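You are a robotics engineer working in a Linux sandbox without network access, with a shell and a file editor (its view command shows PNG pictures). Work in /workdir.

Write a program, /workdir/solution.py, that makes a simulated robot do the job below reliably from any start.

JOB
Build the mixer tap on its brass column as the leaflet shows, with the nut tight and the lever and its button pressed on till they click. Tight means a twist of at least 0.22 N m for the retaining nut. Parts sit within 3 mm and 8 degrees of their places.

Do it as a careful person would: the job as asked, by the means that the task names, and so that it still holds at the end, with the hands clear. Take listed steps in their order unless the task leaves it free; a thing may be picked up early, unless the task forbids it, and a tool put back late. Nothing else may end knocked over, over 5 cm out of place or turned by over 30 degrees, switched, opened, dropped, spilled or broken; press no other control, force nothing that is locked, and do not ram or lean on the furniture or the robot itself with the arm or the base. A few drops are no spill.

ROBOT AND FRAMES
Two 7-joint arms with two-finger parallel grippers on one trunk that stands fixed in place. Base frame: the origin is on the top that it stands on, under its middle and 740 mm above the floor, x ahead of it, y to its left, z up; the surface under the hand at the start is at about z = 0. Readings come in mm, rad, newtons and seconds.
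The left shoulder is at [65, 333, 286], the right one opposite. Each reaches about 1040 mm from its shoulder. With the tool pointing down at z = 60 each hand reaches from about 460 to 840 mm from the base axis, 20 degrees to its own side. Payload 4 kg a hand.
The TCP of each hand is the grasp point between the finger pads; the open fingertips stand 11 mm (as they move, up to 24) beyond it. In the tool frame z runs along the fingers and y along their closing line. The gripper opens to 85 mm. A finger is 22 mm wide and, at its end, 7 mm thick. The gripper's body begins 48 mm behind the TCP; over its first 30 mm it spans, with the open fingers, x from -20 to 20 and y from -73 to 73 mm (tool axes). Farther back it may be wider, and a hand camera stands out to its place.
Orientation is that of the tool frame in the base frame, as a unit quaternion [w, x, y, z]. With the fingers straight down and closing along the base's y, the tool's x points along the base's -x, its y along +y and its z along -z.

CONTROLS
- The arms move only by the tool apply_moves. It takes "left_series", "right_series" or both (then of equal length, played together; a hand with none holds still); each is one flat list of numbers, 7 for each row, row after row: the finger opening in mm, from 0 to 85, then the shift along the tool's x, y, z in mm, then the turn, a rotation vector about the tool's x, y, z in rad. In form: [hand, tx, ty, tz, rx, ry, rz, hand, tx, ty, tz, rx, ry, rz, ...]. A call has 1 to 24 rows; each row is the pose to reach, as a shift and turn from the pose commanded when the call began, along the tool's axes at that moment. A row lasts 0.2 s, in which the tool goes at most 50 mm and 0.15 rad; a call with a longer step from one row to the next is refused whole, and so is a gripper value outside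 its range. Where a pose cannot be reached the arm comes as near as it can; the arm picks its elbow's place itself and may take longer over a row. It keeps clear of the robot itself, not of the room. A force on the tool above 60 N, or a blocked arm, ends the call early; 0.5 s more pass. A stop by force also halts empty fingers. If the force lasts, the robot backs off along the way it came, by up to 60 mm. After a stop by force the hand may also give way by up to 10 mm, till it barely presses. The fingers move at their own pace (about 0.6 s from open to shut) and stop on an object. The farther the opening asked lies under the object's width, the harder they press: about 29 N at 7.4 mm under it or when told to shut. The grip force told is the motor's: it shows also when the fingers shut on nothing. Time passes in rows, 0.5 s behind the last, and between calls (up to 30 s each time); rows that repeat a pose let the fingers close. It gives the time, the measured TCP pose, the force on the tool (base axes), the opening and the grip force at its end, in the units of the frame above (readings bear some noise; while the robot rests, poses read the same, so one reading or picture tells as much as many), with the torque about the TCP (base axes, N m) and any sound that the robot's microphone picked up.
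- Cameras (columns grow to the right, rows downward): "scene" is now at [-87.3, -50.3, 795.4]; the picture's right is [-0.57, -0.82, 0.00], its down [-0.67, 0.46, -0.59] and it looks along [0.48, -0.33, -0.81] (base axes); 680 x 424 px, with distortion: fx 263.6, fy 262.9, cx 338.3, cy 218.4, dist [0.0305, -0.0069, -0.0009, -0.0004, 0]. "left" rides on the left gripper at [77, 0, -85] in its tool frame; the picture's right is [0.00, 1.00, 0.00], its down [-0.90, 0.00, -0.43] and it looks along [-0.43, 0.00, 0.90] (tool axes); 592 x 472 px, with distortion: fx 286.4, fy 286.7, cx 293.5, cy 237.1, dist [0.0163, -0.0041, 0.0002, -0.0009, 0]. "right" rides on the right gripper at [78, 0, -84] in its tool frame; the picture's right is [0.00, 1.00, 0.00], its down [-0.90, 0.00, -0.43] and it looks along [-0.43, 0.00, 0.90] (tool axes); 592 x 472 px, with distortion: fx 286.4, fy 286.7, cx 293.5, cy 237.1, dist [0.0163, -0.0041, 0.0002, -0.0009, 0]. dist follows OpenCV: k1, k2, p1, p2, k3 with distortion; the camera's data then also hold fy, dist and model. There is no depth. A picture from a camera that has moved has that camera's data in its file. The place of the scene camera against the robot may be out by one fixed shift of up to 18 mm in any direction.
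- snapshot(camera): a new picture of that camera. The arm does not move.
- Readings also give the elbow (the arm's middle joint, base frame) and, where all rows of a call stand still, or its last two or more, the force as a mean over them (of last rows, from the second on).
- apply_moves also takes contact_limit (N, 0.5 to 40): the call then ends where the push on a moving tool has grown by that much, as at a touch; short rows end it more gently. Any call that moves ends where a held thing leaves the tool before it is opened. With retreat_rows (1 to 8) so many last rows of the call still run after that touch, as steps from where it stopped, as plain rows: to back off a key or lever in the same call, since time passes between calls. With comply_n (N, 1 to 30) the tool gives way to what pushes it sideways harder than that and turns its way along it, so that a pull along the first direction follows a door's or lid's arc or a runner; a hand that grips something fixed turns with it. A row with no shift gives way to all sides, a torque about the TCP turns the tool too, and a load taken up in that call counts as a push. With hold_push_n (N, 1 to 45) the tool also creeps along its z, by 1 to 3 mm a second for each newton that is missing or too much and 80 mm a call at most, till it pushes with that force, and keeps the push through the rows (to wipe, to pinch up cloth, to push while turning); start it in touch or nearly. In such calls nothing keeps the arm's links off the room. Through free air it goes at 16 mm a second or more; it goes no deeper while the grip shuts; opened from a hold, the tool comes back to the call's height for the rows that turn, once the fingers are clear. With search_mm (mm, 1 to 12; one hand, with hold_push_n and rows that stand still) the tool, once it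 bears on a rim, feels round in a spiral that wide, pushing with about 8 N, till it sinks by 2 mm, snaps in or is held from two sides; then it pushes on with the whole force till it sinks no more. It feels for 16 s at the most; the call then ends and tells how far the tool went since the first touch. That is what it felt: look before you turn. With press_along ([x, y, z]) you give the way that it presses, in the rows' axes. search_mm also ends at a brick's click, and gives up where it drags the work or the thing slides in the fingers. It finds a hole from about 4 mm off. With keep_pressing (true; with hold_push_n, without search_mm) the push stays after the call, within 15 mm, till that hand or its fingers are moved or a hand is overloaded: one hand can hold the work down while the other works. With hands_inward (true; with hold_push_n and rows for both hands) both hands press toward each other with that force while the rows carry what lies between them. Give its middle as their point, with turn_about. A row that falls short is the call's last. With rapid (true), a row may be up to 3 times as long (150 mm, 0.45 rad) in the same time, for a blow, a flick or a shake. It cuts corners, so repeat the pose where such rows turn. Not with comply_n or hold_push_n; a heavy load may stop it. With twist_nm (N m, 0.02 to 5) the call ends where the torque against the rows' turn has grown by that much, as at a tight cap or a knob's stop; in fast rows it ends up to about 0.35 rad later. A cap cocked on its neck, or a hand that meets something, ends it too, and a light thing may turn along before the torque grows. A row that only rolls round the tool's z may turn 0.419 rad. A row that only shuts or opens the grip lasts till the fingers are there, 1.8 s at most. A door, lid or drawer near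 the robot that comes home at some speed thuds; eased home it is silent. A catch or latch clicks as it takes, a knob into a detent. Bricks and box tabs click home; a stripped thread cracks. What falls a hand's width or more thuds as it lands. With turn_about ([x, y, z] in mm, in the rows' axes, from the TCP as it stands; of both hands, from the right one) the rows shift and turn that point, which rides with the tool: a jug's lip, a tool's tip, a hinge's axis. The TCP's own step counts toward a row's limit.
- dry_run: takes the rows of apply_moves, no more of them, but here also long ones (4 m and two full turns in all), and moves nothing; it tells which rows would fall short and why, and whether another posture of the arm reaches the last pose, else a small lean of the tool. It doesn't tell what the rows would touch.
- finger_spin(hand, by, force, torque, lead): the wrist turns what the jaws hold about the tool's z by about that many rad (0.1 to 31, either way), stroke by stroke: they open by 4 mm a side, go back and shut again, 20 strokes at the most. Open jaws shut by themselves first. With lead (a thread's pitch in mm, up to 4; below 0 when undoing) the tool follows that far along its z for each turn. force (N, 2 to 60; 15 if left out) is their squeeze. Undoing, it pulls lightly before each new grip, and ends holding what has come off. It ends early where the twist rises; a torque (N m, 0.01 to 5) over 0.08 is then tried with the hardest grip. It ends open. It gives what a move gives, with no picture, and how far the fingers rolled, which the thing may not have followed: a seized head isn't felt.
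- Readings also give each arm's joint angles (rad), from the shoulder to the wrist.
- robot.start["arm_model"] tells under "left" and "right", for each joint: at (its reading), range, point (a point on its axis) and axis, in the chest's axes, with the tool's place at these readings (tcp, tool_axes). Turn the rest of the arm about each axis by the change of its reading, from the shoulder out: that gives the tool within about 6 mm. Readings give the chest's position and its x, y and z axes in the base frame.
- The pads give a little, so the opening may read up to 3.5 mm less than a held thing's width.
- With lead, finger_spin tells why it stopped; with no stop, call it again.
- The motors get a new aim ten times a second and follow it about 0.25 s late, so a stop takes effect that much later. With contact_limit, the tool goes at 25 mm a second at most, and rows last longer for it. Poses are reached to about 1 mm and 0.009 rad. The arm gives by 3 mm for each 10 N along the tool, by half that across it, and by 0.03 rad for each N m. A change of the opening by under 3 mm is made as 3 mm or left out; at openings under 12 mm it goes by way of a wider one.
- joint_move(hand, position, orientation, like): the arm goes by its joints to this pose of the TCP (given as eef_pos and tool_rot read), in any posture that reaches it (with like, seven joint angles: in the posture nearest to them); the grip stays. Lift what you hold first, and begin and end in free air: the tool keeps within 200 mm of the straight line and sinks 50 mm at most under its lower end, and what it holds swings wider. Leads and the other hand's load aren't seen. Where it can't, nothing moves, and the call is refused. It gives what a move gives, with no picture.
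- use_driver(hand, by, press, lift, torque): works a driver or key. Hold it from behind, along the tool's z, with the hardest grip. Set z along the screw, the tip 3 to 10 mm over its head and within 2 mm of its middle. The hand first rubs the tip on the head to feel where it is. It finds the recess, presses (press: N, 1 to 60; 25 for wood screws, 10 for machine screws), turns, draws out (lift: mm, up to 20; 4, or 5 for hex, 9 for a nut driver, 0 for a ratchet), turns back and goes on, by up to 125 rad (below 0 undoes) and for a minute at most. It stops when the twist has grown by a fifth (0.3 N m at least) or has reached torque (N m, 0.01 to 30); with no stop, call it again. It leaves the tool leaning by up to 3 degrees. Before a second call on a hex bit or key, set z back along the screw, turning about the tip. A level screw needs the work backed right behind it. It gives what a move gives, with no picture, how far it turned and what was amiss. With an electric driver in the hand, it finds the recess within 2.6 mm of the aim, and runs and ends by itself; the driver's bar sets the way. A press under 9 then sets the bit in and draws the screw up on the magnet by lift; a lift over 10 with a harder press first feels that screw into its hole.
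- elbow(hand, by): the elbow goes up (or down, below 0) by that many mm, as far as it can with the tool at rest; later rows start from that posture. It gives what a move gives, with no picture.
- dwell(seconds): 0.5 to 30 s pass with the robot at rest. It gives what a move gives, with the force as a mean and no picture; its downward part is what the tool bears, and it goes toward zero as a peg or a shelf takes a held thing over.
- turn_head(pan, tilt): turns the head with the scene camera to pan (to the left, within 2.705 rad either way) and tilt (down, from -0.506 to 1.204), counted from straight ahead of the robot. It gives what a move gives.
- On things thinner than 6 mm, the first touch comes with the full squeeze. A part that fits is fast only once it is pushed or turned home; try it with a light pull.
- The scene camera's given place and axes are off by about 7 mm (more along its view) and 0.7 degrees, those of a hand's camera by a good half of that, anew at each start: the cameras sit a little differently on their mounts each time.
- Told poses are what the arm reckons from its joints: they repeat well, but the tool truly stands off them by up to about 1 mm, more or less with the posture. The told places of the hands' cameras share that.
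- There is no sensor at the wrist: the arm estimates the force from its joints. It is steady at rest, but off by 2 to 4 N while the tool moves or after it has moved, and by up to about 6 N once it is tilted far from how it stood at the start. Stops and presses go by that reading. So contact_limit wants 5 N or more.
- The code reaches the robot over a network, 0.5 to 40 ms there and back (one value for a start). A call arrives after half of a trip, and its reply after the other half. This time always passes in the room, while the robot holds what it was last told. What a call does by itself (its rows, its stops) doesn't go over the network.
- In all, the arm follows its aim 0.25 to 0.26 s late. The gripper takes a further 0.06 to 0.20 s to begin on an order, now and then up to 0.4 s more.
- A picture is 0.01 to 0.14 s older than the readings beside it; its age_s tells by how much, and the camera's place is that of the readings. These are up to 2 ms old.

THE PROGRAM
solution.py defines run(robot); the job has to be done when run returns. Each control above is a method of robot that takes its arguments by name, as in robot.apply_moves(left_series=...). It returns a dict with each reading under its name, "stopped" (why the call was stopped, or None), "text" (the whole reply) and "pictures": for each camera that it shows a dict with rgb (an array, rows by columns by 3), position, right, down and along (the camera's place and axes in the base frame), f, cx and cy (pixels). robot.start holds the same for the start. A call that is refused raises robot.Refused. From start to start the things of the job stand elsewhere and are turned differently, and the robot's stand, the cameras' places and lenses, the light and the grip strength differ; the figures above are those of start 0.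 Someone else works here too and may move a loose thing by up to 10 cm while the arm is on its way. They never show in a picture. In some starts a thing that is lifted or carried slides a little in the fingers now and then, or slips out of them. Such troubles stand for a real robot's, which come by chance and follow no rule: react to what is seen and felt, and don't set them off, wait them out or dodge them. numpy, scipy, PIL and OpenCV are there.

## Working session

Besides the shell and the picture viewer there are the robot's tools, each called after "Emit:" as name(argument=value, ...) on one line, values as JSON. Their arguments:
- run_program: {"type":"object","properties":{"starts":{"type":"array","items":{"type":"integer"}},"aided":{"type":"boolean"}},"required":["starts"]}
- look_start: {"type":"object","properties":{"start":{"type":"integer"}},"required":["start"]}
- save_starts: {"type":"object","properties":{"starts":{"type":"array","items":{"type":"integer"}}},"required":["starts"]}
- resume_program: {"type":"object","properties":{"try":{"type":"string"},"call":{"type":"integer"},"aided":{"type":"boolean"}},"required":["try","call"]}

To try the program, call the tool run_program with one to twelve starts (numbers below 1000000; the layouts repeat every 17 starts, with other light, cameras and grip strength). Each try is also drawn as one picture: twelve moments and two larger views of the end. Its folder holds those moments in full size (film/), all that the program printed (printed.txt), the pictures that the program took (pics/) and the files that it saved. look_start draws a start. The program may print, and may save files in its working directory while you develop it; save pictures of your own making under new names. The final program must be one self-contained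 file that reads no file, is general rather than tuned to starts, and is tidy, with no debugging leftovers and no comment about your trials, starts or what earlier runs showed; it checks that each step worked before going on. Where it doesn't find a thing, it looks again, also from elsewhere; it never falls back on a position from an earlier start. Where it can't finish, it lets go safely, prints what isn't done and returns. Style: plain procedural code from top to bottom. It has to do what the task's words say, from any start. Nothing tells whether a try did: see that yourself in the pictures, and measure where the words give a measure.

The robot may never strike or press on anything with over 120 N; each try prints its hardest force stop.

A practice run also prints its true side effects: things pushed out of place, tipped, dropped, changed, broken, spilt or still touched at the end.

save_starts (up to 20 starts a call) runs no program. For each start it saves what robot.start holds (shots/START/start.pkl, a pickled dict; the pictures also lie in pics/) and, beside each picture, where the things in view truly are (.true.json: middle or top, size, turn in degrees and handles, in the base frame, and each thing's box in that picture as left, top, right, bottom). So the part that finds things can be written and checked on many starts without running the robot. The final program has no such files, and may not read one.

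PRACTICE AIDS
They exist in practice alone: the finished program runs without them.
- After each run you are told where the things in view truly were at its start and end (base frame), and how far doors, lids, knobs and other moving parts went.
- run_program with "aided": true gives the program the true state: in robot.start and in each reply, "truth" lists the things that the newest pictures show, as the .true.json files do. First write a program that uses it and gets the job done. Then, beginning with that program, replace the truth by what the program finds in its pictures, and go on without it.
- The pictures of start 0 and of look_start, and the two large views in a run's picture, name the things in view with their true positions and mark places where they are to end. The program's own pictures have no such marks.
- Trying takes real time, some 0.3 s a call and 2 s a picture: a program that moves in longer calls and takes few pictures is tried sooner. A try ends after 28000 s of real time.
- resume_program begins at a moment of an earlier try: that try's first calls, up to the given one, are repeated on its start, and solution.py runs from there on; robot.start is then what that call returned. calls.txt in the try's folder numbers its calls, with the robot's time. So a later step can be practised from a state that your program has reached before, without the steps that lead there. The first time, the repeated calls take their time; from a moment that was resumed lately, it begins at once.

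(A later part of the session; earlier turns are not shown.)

Emit:
run_program(starts=[1003,1006,1008,1010,1011,1012,1014,1016,1017,1018,1019])

```text
start 1003: the program ran to its end; ended at 773 s after 413 calls; force stops 0; side effects: none; picture: runs/040_start1003/film.png
truly, at the start (base frame, mm): foot ring middle [283.0, -115.0, 6.0], turned 139.0 degrees; glide ring middle [156.0, -399.0, 4.0], turned -130.0 degrees; swivel spout middle [353.0, -198.0, 25.0], turned 74.0 degrees; glide ring middle [253.0, -441.0, 4.0], turned -71.0 degrees; mixer cartridge middle [532.0, -773.0, 35.0], turned 7.0 degrees; limiter ring middle [493.0, -99.0, 5.0], turned 160.0 degrees; cover dome middle [291.0, -747.0, 22.0], turned -31.0 degrees; retaining nut middle [324.0, -610.0, 15.0], turned 25.0 degrees; tap lever middle [282.0, -306.0, 17.0], turned -179.0 degrees; cover button middle [385.0, -538.0, 8.0], turned 96.0 degrees; leaflet middle [619.0, -385.0, 133.0], turned -90.0 degrees; spout rest middle [382.0, -153.0, 23.0], turned 4.0 degrees
truly, at the end (base frame, mm): foot ring middle [385.0, -385.0, 26.0], turned 1.0 degrees; glide ring middle [385.0, -385.0, 36.0], turned -87.0 degrees; swivel spout middle [311.0, -385.0, 78.0], turned -90.0 degrees; glide ring middle [385.0, -385.0, 87.0], turned -3.0 degrees; limiter ring middle [386.0, -385.0, 126.0], turned 116.0 degrees; cover dome middle [384.0, -385.0, 112.0], turned 15.0 degrees; tap lever middle [349.0, -385.0, 153.0], turned -90.0 degrees; cover button middle [385.0, -385.0, 166.0], turned 163.0 degrees; filter cartridge middle [355.0, 255.0, 48.0], turned 50.0 degrees; filter cartridge middle [255.0, 275.0, 48.0], turned 0.0 degrees; filter cartridge middle [285.0, 185.0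, 48.0], turned 25.0 degrees; leaflet middle [619.0, -385.0, 133.0], turned -90.0 degrees; filter base middle [395.0, 515.0, 85.0], turned -90.0 degrees; spout rest middle [382.0, -153.0, 23.0], turned 4.0 degrees
Trying again, since that ring is not the foot ring. | Trying again, since that ring is not the foot ring. | The tap is built.

start 1006: the program ran to its end; ended at 1259 s after 695 calls; force stops 0; side effects: none; picture: runs/040_start1006/film.png
truly, at the start (base frame, mm): foot ring middle [265.0, -87.0, 6.0], turned 16.0 degrees; glide ring middle [157.0, -336.0, 4.0], turned -108.0 degrees; swivel spout middle [426.0, -245.0, 32.0], turned -160.0 degrees; glide ring middle [225.0, -769.0, 4.0], turned -4.0 degrees; mixer cartridge middle [320.0, -630.0, 35.0], turned -37.0 degrees; limiter ring middle [262.0, -179.0, 5.0], turned 146.0 degrees; cover dome middle [213.0, -473.0, 22.0], turned -154.0 degrees; retaining nut middle [110.0, -738.0, 15.0], turned -173.0 degrees; tap lever middle [426.0, -729.0, 17.0], turned 42.0 degrees; cover button middle [173.0, -548.0, 8.0], turned -16.0 degrees; spout rest middle [410.0, -219.0, 23.0], turned -15.0 degrees; filter cartridge middle [285.0, 85.0, 48.0], turned 25.0 degrees; filter cartridge middle [355.0, 155.0, 48.0], turned 50.0 degrees; filter cartridge middle [255.0, 175.0, 48.0], turned 0.0 degrees
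truly, at the end (base frame, mm): foot ring middle [385.0, -485.0, 26.0], turned -5.0 degrees; glide ring middle [385.0, -485.0, 87.0], turned -108.0 degrees; swivel spout middle [311.0, -485.0, 78.0], turned -90.0 degrees; glide ring middle [385.0, -485.0, 36.0], turned 65.0 degrees; mixer cartridge middle [383.0, -485.0, 117.0], turned -91.0 degrees; limiter ring middle [385.0, -485.0, 126.0], turned 79.0 degrees; cover dome middle [51.0, -614.0, 22.0], turned 11.0 degrees; retaining nut middle [385.0, -485.0, 106.0], turned -60.0 degrees; tap lever middle [426.0, -729.0, 17.0], turned 42.0 degrees; cover button middle [173.0, -548.0, 8.0], turned -16.0 degrees; filter housing middle [395.0, 347.0, 93.0], turned -90.0 degrees; filter housing middle [395.0, 442.0, 93.0], turned -90.0 degrees; stained cartridge middle [395.0, 347.0, 82.0], turned -10.0 degrees; filter base middle [395.0, 415.0, 85.0], turned -90.0 degrees; filter cartridge middle [355.0, 155.0, 48.0], turned 50.0 degrees; spout rest middle [409.0, -219.0, 23.0], turned -15.0 degrees
Trying again, since the right arm was stopped on its way: stopped in r | Trying again, since the right arm was stopped on its way: stopped in r | Giving up, since the right arm was stopped on its way: stopped in row  | Not done: dome, lever, button.

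start 1008: the program ran to its end; ended at 759 s after 406 calls; force stops 0; side effects: none; picture: runs/040_start1008/film.png
truly, at the start (base frame, mm): foot ring middle [218.0, -336.0, 6.0], turned 83.0 degrees; glide ring middle [371.0, -286.0, 4.0], turned -101.0 degrees; swivel spout middle [410.0, 0.0, 28.0], turned 65.0 degrees; glide ring middle [277.0, -631.0, 4.0], turned -133.0 degrees; mixer cartridge middle [370.0, -653.0, 35.0], turned 37.0 degrees; limiter ring middle [142.0, -203.0, 5.0], turned -24.0 degrees; cover dome middle [267.0, -444.0, 22.0], turned -18.0 degrees; retaining nut middle [327.0, -795.0, 15.0], turned -130.0 degrees; tap lever middle [262.0, -543.0, 17.0], turned -100.0 degrees; cover button middle [421.0, -548.0, 8.0], turned -85.0 degrees; leaflet middle [604.0, -389.0, 133.0], turned -92.0 degrees; spout rest middle [425.0, -119.0, 23.0], turned -6.0 degrees; filter cartridge middle [285.0, 135.0, 48.0], turned 25.0 degrees
truly, at the end (base frame, mm): foot ring middle [385.0, -435.0, 26.0], turned 60.0 degrees; glide ring middle [385.0, -435.0, 87.0], turned 147.0 degrees; swivel spout middle [311.0, -435.0, 78.0], turned -90.0 degrees; glide ring middle [385.0, -435.0, 36.0], turned -68.0 degrees; cover dome middle [385.0, -434.0, 112.0], turned 5.0 degrees; tap lever middle [349.0, -435.0, 153.0], turned -91.0 degrees; cover button middle [386.0, -435.0, 166.0], turned -17.0 degrees; filter housing middle [395.0, 397.0, 93.0], turned -90.0 degrees; stained cartridge middle [395.0, 397.0, 82.0], turned -10.0 degrees; filter housing middle [395.0, 492.0, 93.0], turned -90.0 degrees; stained cartridge middle [395.0, 492.0, 82.0], turned -10.0 degrees; filter cartridge middle [355.0, 205.0, 48.0],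 turned 50.0 degrees; leaflet middle [604.0, -389.0, 133.0], turned -92.0 degrees; filter cartridge middle [255.0, 225.0, 48.0], turned 0.0 degrees; filter base middle [395.0, 465.0, 85.0], turned -90.0 degrees; filter cartridge middle [285.0, 135.0, 48.0], turned 25.0 degrees
Trying again, since that ring is not the foot ring. | Trying again, since that ring is not the foot ring. | The tap is built.

start 1010: the program ran to its end; ended at 758 s after 407 calls; force stops 0; side effects: none; picture: runs/040_start1010/film.png
truly, at the start (base frame, mm): foot ring middle [228.0, 183.0, 6.0], turned -109.0 degrees; glide ring middle [206.0, 65.0, 4.0], turned 84.0 degrees; swivel spout middle [240.0, 280.0, 28.0], turned 86.0 degrees; glide ring middle [229.0, -123.0, 4.0], turned -126.0 degrees; mixer cartridge middle [129.0, 56.0, 35.0], turned -99.0 degrees; limiter ring middle [237.0, 404.0, 5.0], turned -110.0 degrees; cover dome middle [355.0, -82.0, 22.0], turned -103.0 degrees; retaining nut middle [301.0, -366.0, 15.0], turned 119.0 degrees; tap lever middle [437.0, -124.0, 17.0], turned -171.0 degrees; cover button middle [60.0, -176.0, 8.0], turned -66.0 degrees; spout rest middle [395.0, 338.0, 23.0], turned 0.0 degrees; leaflet middle [558.0, 177.0, 133.0], turned -86.0 degrees; filter cartridge middle [285.0, 635.0, 48.0], turned 25.0 degrees; filter cartridge middle [355.0, 705.0, 48.0], turned 50.0 degrees
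truly, at the end (base frame, mm): foot ring middle [385.0, 65.0, 26.0], turned -67.0 degrees; glide ring middle [385.0, 65.0, 36.0], turned 86.0 degrees; swivel spout middle [311.0, 65.0, 78.0], turned -90.0 degrees; glide ring middle [385.0, 65.0, 87.0], turned -126.0 degrees; cover dome middle [385.0, 66.0, 112.0], turned -102.0 degrees; tap lever middle [348.0, 66.0, 153.0], turned -90.0 degrees; cover button middle [385.0, 66.0, 166.0], turned -67.0 degrees; spout rest middle [395.0, 338.0, 23.0], turned 0.0 degrees; leaflet middle [558.0, 177.0, 133.0], turned -86.0 degrees; filter cartridge middle [285.0, 635.0, 48.0], turned 25.0 degrees
The tap is built.

start 1011: the program ran to its end; ended at 790 s after 426 calls; force stops 0; side effects: none; picture: runs/040_start1011/film.png
truly, at the start (base frame, mm): foot ring middle [233.0, -24.0, 6.0], turned 83.0 degrees; glide ring middle [222.0, -267.0, 4.0], turned 75.0 degrees; swivel spout middle [471.0, -147.0, 36.0], turned 104.0 degrees; glide ring middle [277.0, -747.0, 4.0], turned -131.0 degrees; mixer cartridge middle [406.0, -698.0, 35.0], turned 65.0 degrees; limiter ring middle [226.0, -105.0, 5.0], turned 65.0 degrees; cover dome middle [379.0, -618.0, 22.0], turned -73.0 degrees; retaining nut middle [261.0, -591.0, 15.0], turned -61.0 degrees; tap lever middle [223.0, -428.0, 17.0], turned -2.0 degrees; cover button middle [161.0, -711.0, 8.0], turned 74.0 degrees; spout rest middle [421.0, -139.0, 23.0], turned 14.0 degrees; leaflet middle [626.0, -433.0, 133.0], turned -92.0 degrees; filter cartridge middle [355.0, 205.0, 48.0], turned 50.0 degrees; filter cartridge middle [285.0, 135.0, 48.0], turned 25.0 degrees
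truly, at the end (base frame, mm): foot ring middle [385.0, -435.0, 26.0], turned -29.0 degrees; glide ring middle [386.0, -435.0, 36.0], turned 7.0 degrees; swivel spout middle [311.0, -436.0, 78.0], turned -89.0 degrees; glide ring middle [385.0, -435.0, 87.0], turned -108.0 degrees; cover dome middle [385.0, -436.0, 112.0], turned -49.0 degrees; tap lever middle [348.0, -435.0, 153.0], turned -92.0 degrees; cover button middle [385.0, -436.0, 166.0], turned 141.0 degrees; filter housing middle [395.0, 397.0, 93.0], turned -90.0 degrees; stained cartridge middle [395.0, 397.0, 82.0], turned -10.0 degrees; filter housing middle [395.0, 492.0, 93.0], turned -90.0 degrees; stained cartridge middle [395.0, 492.0, 82.0], turned -10.0 degrees; filter cartridge middle [355.0, 205.0, 48.0], turned 50.0 degrees; filter cartridge middle [255.0, 225.0, 48.0], turned 0.0 degrees; filter housing middle [395.0, 587.0, 93.0], turned -90.0 degrees; filter base middle [395.0, 465.0, 85.0], turned -90.0 degrees; leaflet middle [626.0, -433.0, 133.0], turned -92.0 degrees
Trying again, since that ring is not the foot ring. | Trying again, since that ring is not the foot ring. | The tap is built.

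start 1012: the program ran to its end; ended at 918 s after 499 calls; force stops 0; side effects: none; picture: runs/040_start1012/film.png
truly, at the start (base frame, mm): foot ring middle [211.0, -261.0, 6.0], turned -144.0 degrees; glide ring middle [222.0, -537.0, 4.0], turned 21.0 degrees; swivel spout middle [447.0, -168.0, 28.0], turned -149.0 degrees; glide ring middle [375.0, -824.0, 4.0], turned -58.0 degrees; mixer cartridge middle [134.0, -834.0, 35.0], turned -145.0 degrees; limiter ring middle [466.0, -405.0, 5.0], turned 113.0 degrees; cover dome middle [378.0, -938.0, 22.0], turned 25.0 degrees; retaining nut middle [180.0, -740.0, 15.0], turned -9.0 degrees; tap lever middle [426.0, -744.0, 17.0], turned -94.0 degrees; cover button middle [479.0, -636.0, 8.0], turned -105.0 degrees; filter cartridge middle [285.0, 35.0, 48.0], turned 25.0 degrees; filter cartridge middle [355.0, 105.0, 48.0], turned 50.0 degrees; spout rest middle [385.0, -239.0, 23.0], turned 4.0 degrees; filter cartridge middle [255.0, 125.0, 48.0], turned 0.0 degrees; filter housing middle [395.0, 297.0, 93.0], turned -90.0 degrees
truly, at the end (base frame, mm): foot ring middle [385.0, -535.0, 26.0], turned 151.0 degrees; glide ring middle [385.0, -534.0, 36.0], turned 142.0 degrees; swivel spout middle [311.0, -535.0, 78.0], turned -91.0 degrees; glide ring middle [385.0, -535.0, 87.0], turned 9.0 degrees; limiter ring middle [385.0, -535.0, 126.0], turned 91.0 degrees; cover dome middle [385.0, -534.0, 112.0], turned 47.0 degrees; tap lever middle [348.0, -535.0, 153.0], turned -90.0 degrees; cover button middle [385.0, -535.0, 166.0], turned -126.0 degrees; filter housing middle [395.0, 297.0, 93.0], turned -90.0 degrees; filter housing middle [395.0, 392.0, 93.0], turned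 -90.0 degrees; stained cartridge middle [395.0, 297.0, 82.0], turned -10.0 degrees; stained cartridge middle [395.0, 392.0, 82.0], turned -10.0 degrees; filter housing middle [395.0, 487.0, 93.0], turned -90.0 degrees; stained cartridge middle [395.0, 487.0, 82.0], turned -10.0 degrees; filter base middle [395.0, 365.0, 85.0], turned -90.0 degrees; spout rest middle [385.0, -239.0, 23.0], turned 4.0 degrees
Trying again, since that ring is not the foot ring. | Trying again, since that ring is not the foot ring. | Trying again, since the right arm was stopped on its way: stopped in r | The tap is built.

start 1014: the program ran to its end; ended at 1332 s after 694 calls; force stops 0; side effects: none; picture: runs/040_start1014/film.png
truly, at the start (base frame, mm): foot ring middle [40.0, 201.0, 6.0], turned 50.0 degrees; glide ring middle [223.0, 342.0, 4.0], turned -113.0 degrees; swivel spout middle [256.0, 472.0, 28.0], turned 119.0 degrees; glide ring middle [106.0, 5.0, 4.0], turned 67.0 degrees; mixer cartridge middle [284.0, 222.0, 35.0], turned 72.0 degrees; limiter ring middle [167.0, 423.0, 5.0], turned 58.0 degrees; cover dome middle [298.0, -397.0, 22.0], turned -87.0 degrees; retaining nut middle [275.0, 13.0, 15.0], turned 58.0 degrees; tap lever middle [401.0, -132.0, 17.0], turned 151.0 degrees; cover button middle [309.0, -195.0, 8.0], turned 25.0 degrees; spout rest middle [395.0, 337.0, 23.0], turned 0.0 degrees; leaflet middle [599.0, 145.0, 133.0], turned -86.0 degrees
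truly, at the end (base frame, mm): foot ring middle [385.0, 65.0, 26.0], turned -39.0 degrees; glide ring middle [385.0, 65.0, 87.0], turned 157.0 degrees; swivel spout middle [311.0, 66.0, 78.0], turned -91.0 degrees; glide ring middle [386.0, 65.0, 36.0], turned 22.0 degrees; cover dome middle [385.0, 65.0, 112.0], turned -20.0 degrees; tap lever middle [349.0, 66.0, 153.0], turned -91.0 degrees; cover button middle [385.0, 65.0, 166.0], turned 48.0 degrees; spout rest middle [395.0, 337.0, 23.0], turned 0.0 degrees; leaflet middle [599.0, 145.0, 133.0], turned -86.0 degrees; filter cartridge middle [285.0, 635.0, 48.0], turned 25.0 degrees
Trying again, since the right arm was stopped on its way: stopped in r | Trying again, since the right arm was stopped on its way: stopped in r | Trying again, since the right arm was stopped on its way: stopped in r | The tap is built.

start 1016: the program ran to its end; ended at 775 s after 419 calls; force stops 0; side effects: none; picture: runs/040_start1016/film.png
truly, at the start (base frame, mm): foot ring middle [239.0, -397.0, 6.0], turned -170.0 degrees; glide ring middle [280.0, 29.0, 4.0], turned 129.0 degrees; swivel spout middle [235.0, -156.0, 28.0], turned -87.0 degrees; glide ring middle [265.0, -487.0, 4.0], turned -180.0 degrees; mixer cartridge middle [309.0, -303.0, 35.0], turned -43.0 degrees; limiter ring middle [240.0, -269.0, 5.0], turned 11.0 degrees; cover dome middle [449.0, -644.0, 22.0], turned 122.0 degrees; tap lever middle [481.0, -417.0, 17.0], turned -3.0 degrees; cover button middle [275.0, -585.0, 8.0], turned 53.0 degrees; leaflet middle [628.0, -430.0, 133.0], turned -89.0 degrees; spout rest middle [395.0, -163.0, 23.0], turned 0.0 degrees; filter cartridge middle [285.0, 135.0,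 48.0], turned 25.0 degrees; filter cartridge middle [355.0, 205.0, 48.0], turned 50.0 degrees
truly, at the end (base frame, mm): foot ring middle [385.0, -435.0, 26.0], turned 29.0 degrees; glide ring middle [385.0, -435.0, 36.0], turned 63.0 degrees; swivel spout middle [311.0, -435.0, 78.0], turned -90.0 degrees; glide ring middle [384.0, -435.0, 87.0], turned -156.0 degrees; mixer cartridge middle [383.0, -436.0, 117.0], turned -90.0 degrees; cover dome middle [385.0, -436.0, 112.0], turned 145.0 degrees; tap lever middle [348.0, -437.0, 153.0], turned -89.0 degrees; cover button middle [385.0, -436.0, 166.0], turned 76.0 degrees; filter housing middle [395.0, 397.0, 93.0], turned -90.0 degrees; stained cartridge middle [395.0, 397.0, 82.0], turned -10.0 degrees; filter housing middle [395.0, 492.0, 93.0], turned -90.0 degrees; stained cartridge middle [395.0, 492.0, 82.0], turned -10.0 degrees; filter cartridge middle [355.0, 205.0, 48.0], turned 50.0 degrees; filter cartridge middle [255.0, 225.0, 48.0], turned 0.0 degrees; filter housing middle [395.0, 587.0, 93.0], turned -90.0 degrees; filter base middle [395.0, 465.0, 85.0], turned -90.0 degrees
Trying again, since that ring is not the foot ring. | Trying again, since the fingers did not close on the glide ring as the | The tap is built.

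start 1017: the program ran to its end; ended at 719 s after 392 calls; force stops 0; side effects: none; picture: runs/040_start1017/film.png
truly, at the start (base frame, mm): foot ring middle [154.0, -558.0, 6.0], turned -124.0 degrees; glide ring middle [161.0, -251.0, 4.0], turned 88.0 degrees; swivel spout middle [330.0, -172.0, 32.0], turned 32.0 degrees; glide ring middle [421.0, -983.0, 4.0], turned -86.0 degrees; mixer cartridge middle [321.0, -427.0, 35.0], turned 99.0 degrees; limiter ring middle [236.0, -524.0, 5.0], turned -4.0 degrees; cover dome middle [189.0, -732.0, 22.0], turned 156.0 degrees; retaining nut middle [304.0, -776.0, 15.0], turned 7.0 degrees; tap lever middle [445.0, -780.0, 17.0], turned 3.0 degrees; cover button middle [300.0, -695.0, 8.0], turned 60.0 degrees; filter cartridge middle [355.0, 105.0, 48.0], turned 50.0 degrees; filter cartridge middle [285.0, 35.0, 48.0], turned 25.0 degrees; filter cartridge middle [255.0, 125.0, 48.0], turned 0.0 degrees; filter housing middle [395.0, 297.0, 93.0], turned -90.0 degrees
truly, at the end (base frame, mm): foot ring middle [385.0, -534.0, 26.0], turned -58.0 degrees; glide ring middle [385.0, -535.0, 36.0], turned 21.0 degrees; swivel spout middle [312.0, -534.0, 78.0], turned -90.0 degrees; glide ring middle [385.0, -535.0, 87.0], turned -42.0 degrees; mixer cartridge middle [384.0, -535.0, 117.0], turned -90.0 degrees; cover dome middle [384.0, -535.0, 112.0], turned -159.0 degrees; tap lever middle [349.0, -534.0, 153.0], turned -90.0 degrees; cover button middle [386.0, -535.0, 166.0], turned 83.0 degrees; filter housing middle [395.0, 297.0, 93.0], turned -90.0 degrees; filter housing middle [395.0, 392.0, 93.0], turned -90.0 degrees; stained cartridge middle [395.0, 297.0, 82.0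], turned -10.0 degrees; stained cartridge middle [395.0, 392.0, 82.0], turned -10.0 degrees; filter housing middle [395.0, 487.0, 93.0], turned -90.0 degrees; stained cartridge middle [395.0, 487.0, 82.0], turned -10.0 degrees; filter base middle [395.0, 365.0, 85.0], turned -90.0 degrees; spout rest middle [377.0, -276.0, 23.0], turned -27.0 degrees
Trying again, since the foot ring is no longer where it was. | Trying again, since that ring is not the foot ring. | The tap is built.

start 1018: the program ran to its end; ended at 948 s after 502 calls; force stops 0; side effects: none; picture: runs/040_start1018/film.png
truly, at the start (base frame, mm): foot ring middle [214.0, -435.0, 6.0], turned -168.0 degrees; glide ring middle [140.0, -175.0, 4.0], turned -19.0 degrees; swivel spout middle [358.0, 13.0, 28.0], turned -1.0 degrees; glide ring middle [222.0, -593.0, 4.0], turned 35.0 degrees; mixer cartridge middle [221.0, -704.0, 35.0], turned 121.0 degrees; limiter ring middle [263.0, -221.0, 5.0], turned -86.0 degrees; cover dome middle [419.0, -604.0, 22.0], turned 12.0 degrees; retaining nut middle [336.0, -548.0, 15.0], turned 160.0 degrees; tap lever middle [287.0, -334.0, 17.0], turned 106.0 degrees; cover button middle [319.0, -801.0, 8.0], turned 44.0 degrees; spout rest middle [417.0, -100.0, 23.0], turned 10.0 degrees; leaflet middle [615.0, -430.0, 133.0], turned -91.0 degrees; filter cartridge middle [285.0, 185.0, 48.0], turned 25.0 degrees
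truly, at the end (base frame, mm): foot ring middle [385.0, -385.0, 26.0], turned -124.0 degrees; glide ring middle [385.0, -385.0, 36.0], turned -66.0 degrees; swivel spout middle [311.0, -386.0, 78.0], turned -89.0 degrees; glide ring middle [385.0, -385.0, 87.0], turned 125.0 degrees; cover dome middle [384.0, -385.0, 112.0], turned 35.0 degrees; tap lever middle [348.0, -384.0, 153.0], turned -90.0 degrees; cover button middle [385.0, -384.0, 166.0], turned 88.0 degrees; filter housing middle [395.0, 447.0, 93.0], turned -90.0 degrees; stained cartridge middle [395.0, 447.0, 82.0], turned -10.0 degrees; filter cartridge middle [355.0, 255.0, 48.0], turned 50.0 degrees; filter housing middle [395.0, 542.0, 93.0], turned -90.0 degrees; filter cartridge middle [255.0, 275.0, 48.0], turned 0.0 degrees; stained cartridge middle [395.0, 542.0, 82.0], turned -10.0 degrees; filter cartridge middle [285.0, 185.0, 48.0], turned 25.0 degrees; leaflet middle [615.0, -430.0, 133.0], turned -91.0 degrees; filter base middle [395.0, 515.0, 85.0], turned -90.0 degrees
Trying again, since that ring is not the foot ring. | Trying again, since that ring is not the foot ring. | Trying again, since the fingers did not close on the foot ring as they | The tap is built.

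start 1019: the program ran to its end; ended at 702 s after 373 calls; force stops 0; side effects: none; picture: runs/040_start1019/film.png
truly, at the start (base frame, mm): foot ring middle [192.0, 22.0, 6.0], turned -68.0 degrees; glide ring middle [283.0, 143.0, 4.0], turned 138.0 degrees; swivel spout middle [271.0, 356.0, 28.0], turned 36.0 degrees; glide ring middle [209.0, -134.0, 4.0], turned -163.0 degrees; mixer cartridge middle [184.0, -416.0, 35.0], turned -22.0 degrees; limiter ring middle [108.0, 224.0, 5.0], turned 101.0 degrees; cover dome middle [181.0, -254.0, 22.0], turned 172.0 degrees; retaining nut middle [359.0, -276.0, 15.0], turned 85.0 degrees; tap lever middle [409.0, -388.0, 17.0], turned -128.0 degrees; cover button middle [291.0, -171.0, 8.0], turned -61.0 degrees; leaflet middle [623.0, -39.0, 133.0], turned -90.0 degrees; spout rest middle [395.0, 238.0, 23.0], turned 0.0 degrees
truly, at the end (base frame, mm): foot ring middle [385.0, -35.0, 26.0], turned -88.0 degrees; glide ring middle [386.0, -35.0, 87.0], turned 136.0 degrees; swivel spout middle [311.0, -35.0, 78.0], turned -90.0 degrees; glide ring middle [385.0, -35.0, 36.0], turned 164.0 degrees; mixer cartridge middle [383.0, -35.0, 117.0], turned -90.0 degrees; limiter ring middle [108.0, 224.0, 5.0], turned 101.0 degrees; cover dome middle [181.0, -254.0, 22.0], turned 172.0 degrees; retaining nut middle [385.0, -35.0, 106.0], turned 20.0 degrees; tap lever middle [409.0, -388.0, 17.0], turned -128.0 degrees; cover button middle [291.0, -171.0, 8.0], turned -61.0 degrees; spout rest middle [395.0, 238.0, 23.0], turned 0.0 degrees; filter cartridge middle [285.0, 535.0, 48.0], turned 25.0 degrees; filter cartridge middle [355.0, 605.0, 48.0], turned 50.0 degrees; filter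 cartridge middle [255.0, 625.0, 48.0], turned 0.0 degrees; leaflet middle [623.0, -39.0, 133.0], turned -90.0 degrees
Trying again, since the right arm cannot come down at [109. 225. 100.] | Trying again, since the right arm cannot come down at [108. 225. 100.] | Giving up, since the right arm cannot come down at [109. 224. 100.]. | Not done: limiter ring, dome, lever, button.
```

```bash
cd /workdir; ls runs | tail -15; wc -l src/*.py; cat lg.sh; cat runs/040_start1006/log.txt | cut -c1-220 | tail -150
```

```text
039_start300
039_start301
039_start302
039_start303
040_start1003
040_start1006
040_start1008
040_start1010
040_start1011
040_start1012
040_start1014
040_start1016
040_start1017
040_start1018
040_start1019
    76 src/a_head.py
    61 src/b_arm.py
   121 src/c_move.py
   120 src/d_cam.py
   134 src/e_fit.py
    53 src/f_plate.py
    93 src/g_parts.py
   140 src/h_room.py
   279 src/i_find.py
   191 src/j_fallen.py
   133 src/j_grasp.py
   145 src/k_handle.py
   186 src/k_turn.py
   244 src/l_build.py
    70 src/m_start.py
    23 src/n_main.py
    25 src/t1.py
    88 src/t2.py
    98 src/t3.py
    96 src/t3lib.py
   111 src/t4.py
    77 src/y1.py
    77 src/y2.py
    99 src/y3.py
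    36 src/y4.py
   103 src/y5.py
    80 src/z_dev.py
    70 src/z_lib.py
  3029 total
#!/bin/bash
# lg.sh RUN : short log of all starts of a run
for f in /workdir/runs/$1*/log.txt; do echo "#### $f"; grep -vE "T hold|T lying|hover|shut|footness|STOP.*it sank|^plate|^cal |HEARD.*snap|touch|pressed|untwist|lowered (True|False) -?[01]\.| spin None|feel " $f | awk '/^ inspect/ && !/\[\]/ {next} /^ plan/ {if ($4+0<9) next} {print}' | cut -c1-140 | sed 's/the twist at the wrist rose to the torque asked for/T/; s/stopped in row . (.* hand): //' | awk '/^==/{h=$0; next} {if(h){print h; h=""} print}'; done
plate 3.0 [ 412.5 -512.5   20. ]
cal right 7 [ 385.1 -485.2    0. ] 0.93 [-0.1 -2.8 -1.5]
untwist right [-0.9  0.1 -1.   1.7  0.1  1.4 -0.1]
== foot ring call 67 t 93.0 q3 1.396
 inspect foot ring [ 226. -769.    0.] ['0.63 [ 226. -769.]']
 plan right True 0.1 tilt 0.0 [ 0.  0. 21.]
 hover [-0.4 -1.4  0. ] 0.57
 footness [-1.6  0.2 -1.2 -1.5] -4.1
Trying again, since that ring is not the foot ring.
 inspect foot ring [ 158. -334.    0.] ['0.57 [ 158. -336.]']
 plan right True 5.0 tilt 0.6 [ 6.  0. 24.]
 hover [ 4.6  0.3 -0. ] 0.61
 footness [-0.7 -3.3 -4.4 -3.9] -6.7
Trying again, since that ring is not the foot ring.
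 inspect foot ring [265. -87.  -0.] ['0.67 [265. -87.]']
 plan right True 0.2 tilt 0.0 [-0.  0. 21.]
 hover [ 0.1  0.4 -0. ] 0.9
 footness [0.9 1.1 2.7 4.9] 5.9
 shut 57.5
 lowered False -0.4
== glide ring call 104 t 145.3 q3 0.616
 inspect glide ring [ 226. -769.    0.] ['1.00 [ 226. -769.]']
 plan right True 1.1 tilt 0.0 [ 0.  0. 21.]
 hover [-0.2 -0.   0. ] 1.0
 footness [-1.1 -0.9 -1.1 -1.3] -4.5
 shut 56.4
 lowered False 0.0
== spout call 126 t 178.8 q3 0.614
 room [(0.72, 'dome', array([ 212., -473.,   -0.]))]
 inspect dome [ 212. -473.   -0.] ['0.61 [ 213. -473.]']
 inspect dome [ 213. -473.   -0.] ['0.62 [ 213. -473.]']
 plan right True 1.9 tilt 0.2 [ 1. -1. 33.]
 hover [ 0.2 -0.4 -0. ] 0.91
 shut 58.9
 room []
 inspect spout [ 453. -320.    6.] ['0.25 [ 454. -321.]']
 plan right True 10.4 tilt 0.03 [57.  0. 43.]
 hover [-0.8 -0.5 -0.8] 0.68
 shut 21.3
  STOP 188 apply_moves stopped in row 6 (right hand): the held thing left the tool; the commanded pose is now the measured one
Trying again, since the right arm was stopped on its way: stopped in row 6 (right hand): the held thing left the tool; the commanded pose is now the measured one.
 known [(0.44, array([ 462., -314.])), (0.43, array([ 459., -324.])), (0.34, array([ 457., -311.])), (0.28, array([ 139., -629.])), (0.28, array([ 371., -305.])), (0.11, array([ 397., -679.]))]
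untwist right [-1.1  0.3 -1.4  1.7  0.3  1.4 -0.4]
 study spout [ 429. -241.   34.] 52
 standing spout [ 459. -313.    3.] 0.51
 plan right True 9.8 tilt 0.11 [59.  0. 43.]
 hover [-0.  -0.3  0.8] 0.59
 shut 21.3
  hub [-0.  -3.5] [2.9 0.6] 0.62
  hub [-0.3 -0.2] [ 0. -0.] 0.62
  hub [0.2 4.5] [-5.6  0.4] 0.49
  lag -1.3
 lowered True -1.2
 spout yaw 0.2 0.65 []
== glide ring call 268 t 422.5 q3 1.534
 study glide ring [ 156. -336.    4.] 62
 standing glide ring [ 157. -337.   -0.] 0.98
 plan right True 5.7 tilt 0.6 [ 5. -3. 24.]
 hover [ 0.2 -0.3  0. ] 0.99
 footness [-2.6 -2.9 -3.7 -2.4] -8.0
 shut 56.7
 lowered True 0.5
== cartridge call 300 t 470.9 q3 0.609
 study cartridge [ 323. -628.   35.] 68
 standing cartridge [ 321. -629.   -0.] 0.76
 plan right True 0.3 tilt 0.0 [-0. -0. 73.]
 hover [ 0.1 -0.   0. ] 0.94
 shut 9.2
 lowered True 0.1
== nut call 331 t 519.3 q3 0.609
 study nut [ 110. -738.   15.] 74
 standing nut [ 110. -738.   -0.] 0.95
 plan right True 0.1 tilt 0.0 [ 0.  0. 28.]
 hover [-0.1 -0.4  0. ] 1.0
 shut 0.0
Trying again, since the fingers did not close on the nut as they should.
 study nut [ 110. -738.   15.] 79
 poses [(0.46, 0.7), (0.44, 1.8), (0.45, 2.5)]
 turn cost 17.8 674
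 turn right from 2.48 to 1.62 leans 0.33 0.59 [ 265. -665.   27.]
 turn hover 0.68 [ 4.5 -9.9 -3.5]
 shut 53.2
 study nut [ 250. -666.   26.] 84
 standing nut [ 237. -665.   -0.] 0.18
 poses [(0.84, 0.9), (0.76, 2.3), (0.76, 2.3)]
 turn cost 18.2 529
 turn right from 2.27 to 0.5 leans 0.69 1.08 [ 256. -712.   12.]
 turn hover 0.67 [ 0.1  0.1 -0. ]
 shut 50.8
 study nut [ 250. -715.   25.] 89
 standing nut [ 247. -716.    0.] 0.46
 poses [(0.53, 0.0), (0.32, 1.6), (0.62, 3.1)]
 turn cost 24.2 2848
 turn right from 3.14 to 1.57 leans 0.49 1.08 [ 263. -708.   26.]
 turn hover 0.74 [-0.  -0.3  0.2]
 shut 50.5
 study nut [ 250. -715.   25.] 94
 standing nut [ 248. -717.   -0.] 0.14
 poses [(0.52, 0.6), (0.72, 1.6), (0.54, 2.8)]
 turn cost 10.2 276
 turn right from 1.57 to 0.49 leans 0.29 0.79 [ 256. -662.   12.]
 turn hover 0.88 [-0.   0.1  0.1]
 shut 50.8
 study nut [ 250. -665.   25.] 99
 standing nut [ 243. -670.   -0.] 0.97
 plan right True 0.0 tilt 0.0 [-0.  0. 28.]
 hover [-0.3 -0.1  0. ] 0.92
 shut 50.5
  STOP 498 apply_moves stopped in row 6 (right hand): the held thing left the tool; the commanded pose is now the measured one
Trying again, since the right arm was stopped on its way: stopped in row 6 (right hand): the held thing left the tool; the commanded pose is now the measured one.
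untwist right [-0.9  0.2 -1.1  1.7  0.1  1.4 -0.2]
 study nut [ 243. -670.   15.] 114
 standing nut [ 244. -670.   -0.] 0.96
 plan right True 1.7 tilt 0.0 [-0.  0. 28.]
 hover [ 0.4 -0.6  0. ] 0.94
 shut 51.6
  STOP 557 apply_moves stopped in row 6 (right hand): the held thing left the tool; the commanded pose is now the measured one
Trying again, since the right arm was stopped on its way: stopped in row 6 (right hand): the held thing left the tool; the commanded pose is now the measured one.
 study nut [ 243. -671.   15.] 129
 standing nut [ 244. -670.   -0.] 0.95
 plan right True 1.7 tilt 0.0 [-0.  0. 28.]
 hover [ 0.3 -0.5  0. ] 0.89
 shut 51.3
 lowered True 0.5
 spin None 12.008 5 -2.9 
 spin the twist at the wrist rose to the torque asked for 6.65 4 -5.1 
 spin the twist at the wrist rose to the torque asked for 0.367 2 -5.2 
== limiter ring call 629 t 1142.0 q3 1.539
 study limiter ring [ 262. -179.    5.] 135
 standing limiter ring [ 262. -179.   -0.] 0.98
 plan right True 0.8 tilt 0.1 [ 1.  1. 26.]
 hover [-0.  -0.1  0. ] 0.99
 shut 33.5
 lowered True 0.4
== dome call 664 t 1205.3 q3 0.78
 study dome [ 192. -629.   22.] 141
 standing dome [ 192. -629.   -0.] 0.83
 plan right True 0.1 tilt 0.0 [-0.  0. 31.]
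 hover [ 0.2 -0.1  0. ] 1.0
 shut 59.1
  STOP 688 apply_moves stopped in row 6 (right hand): the held thing left the tool; the commanded pose is now the measured one
Trying again, since the right arm was stopped on its way: stopped in row 6 (right hand): the held thing left the tool; the commanded pose is now the measured one.
  STOP 689 apply_moves stopped in row 1 (right hand): the held thing left the tool; the commanded pose is now the measured one
Giving up, since the right arm was stopped on its way: stopped in row 1 (right hand): the held thing left the tool; the commanded pose is now the measured one.
Not done: dome, lever, button.
untwist right [ 1.3  0.3  1.7  1.8 -0.3  1.4  0.4]
calls 695 pics 146 q3 1.665 t 1259.0 real 1215 cpu 139 MB 442
```

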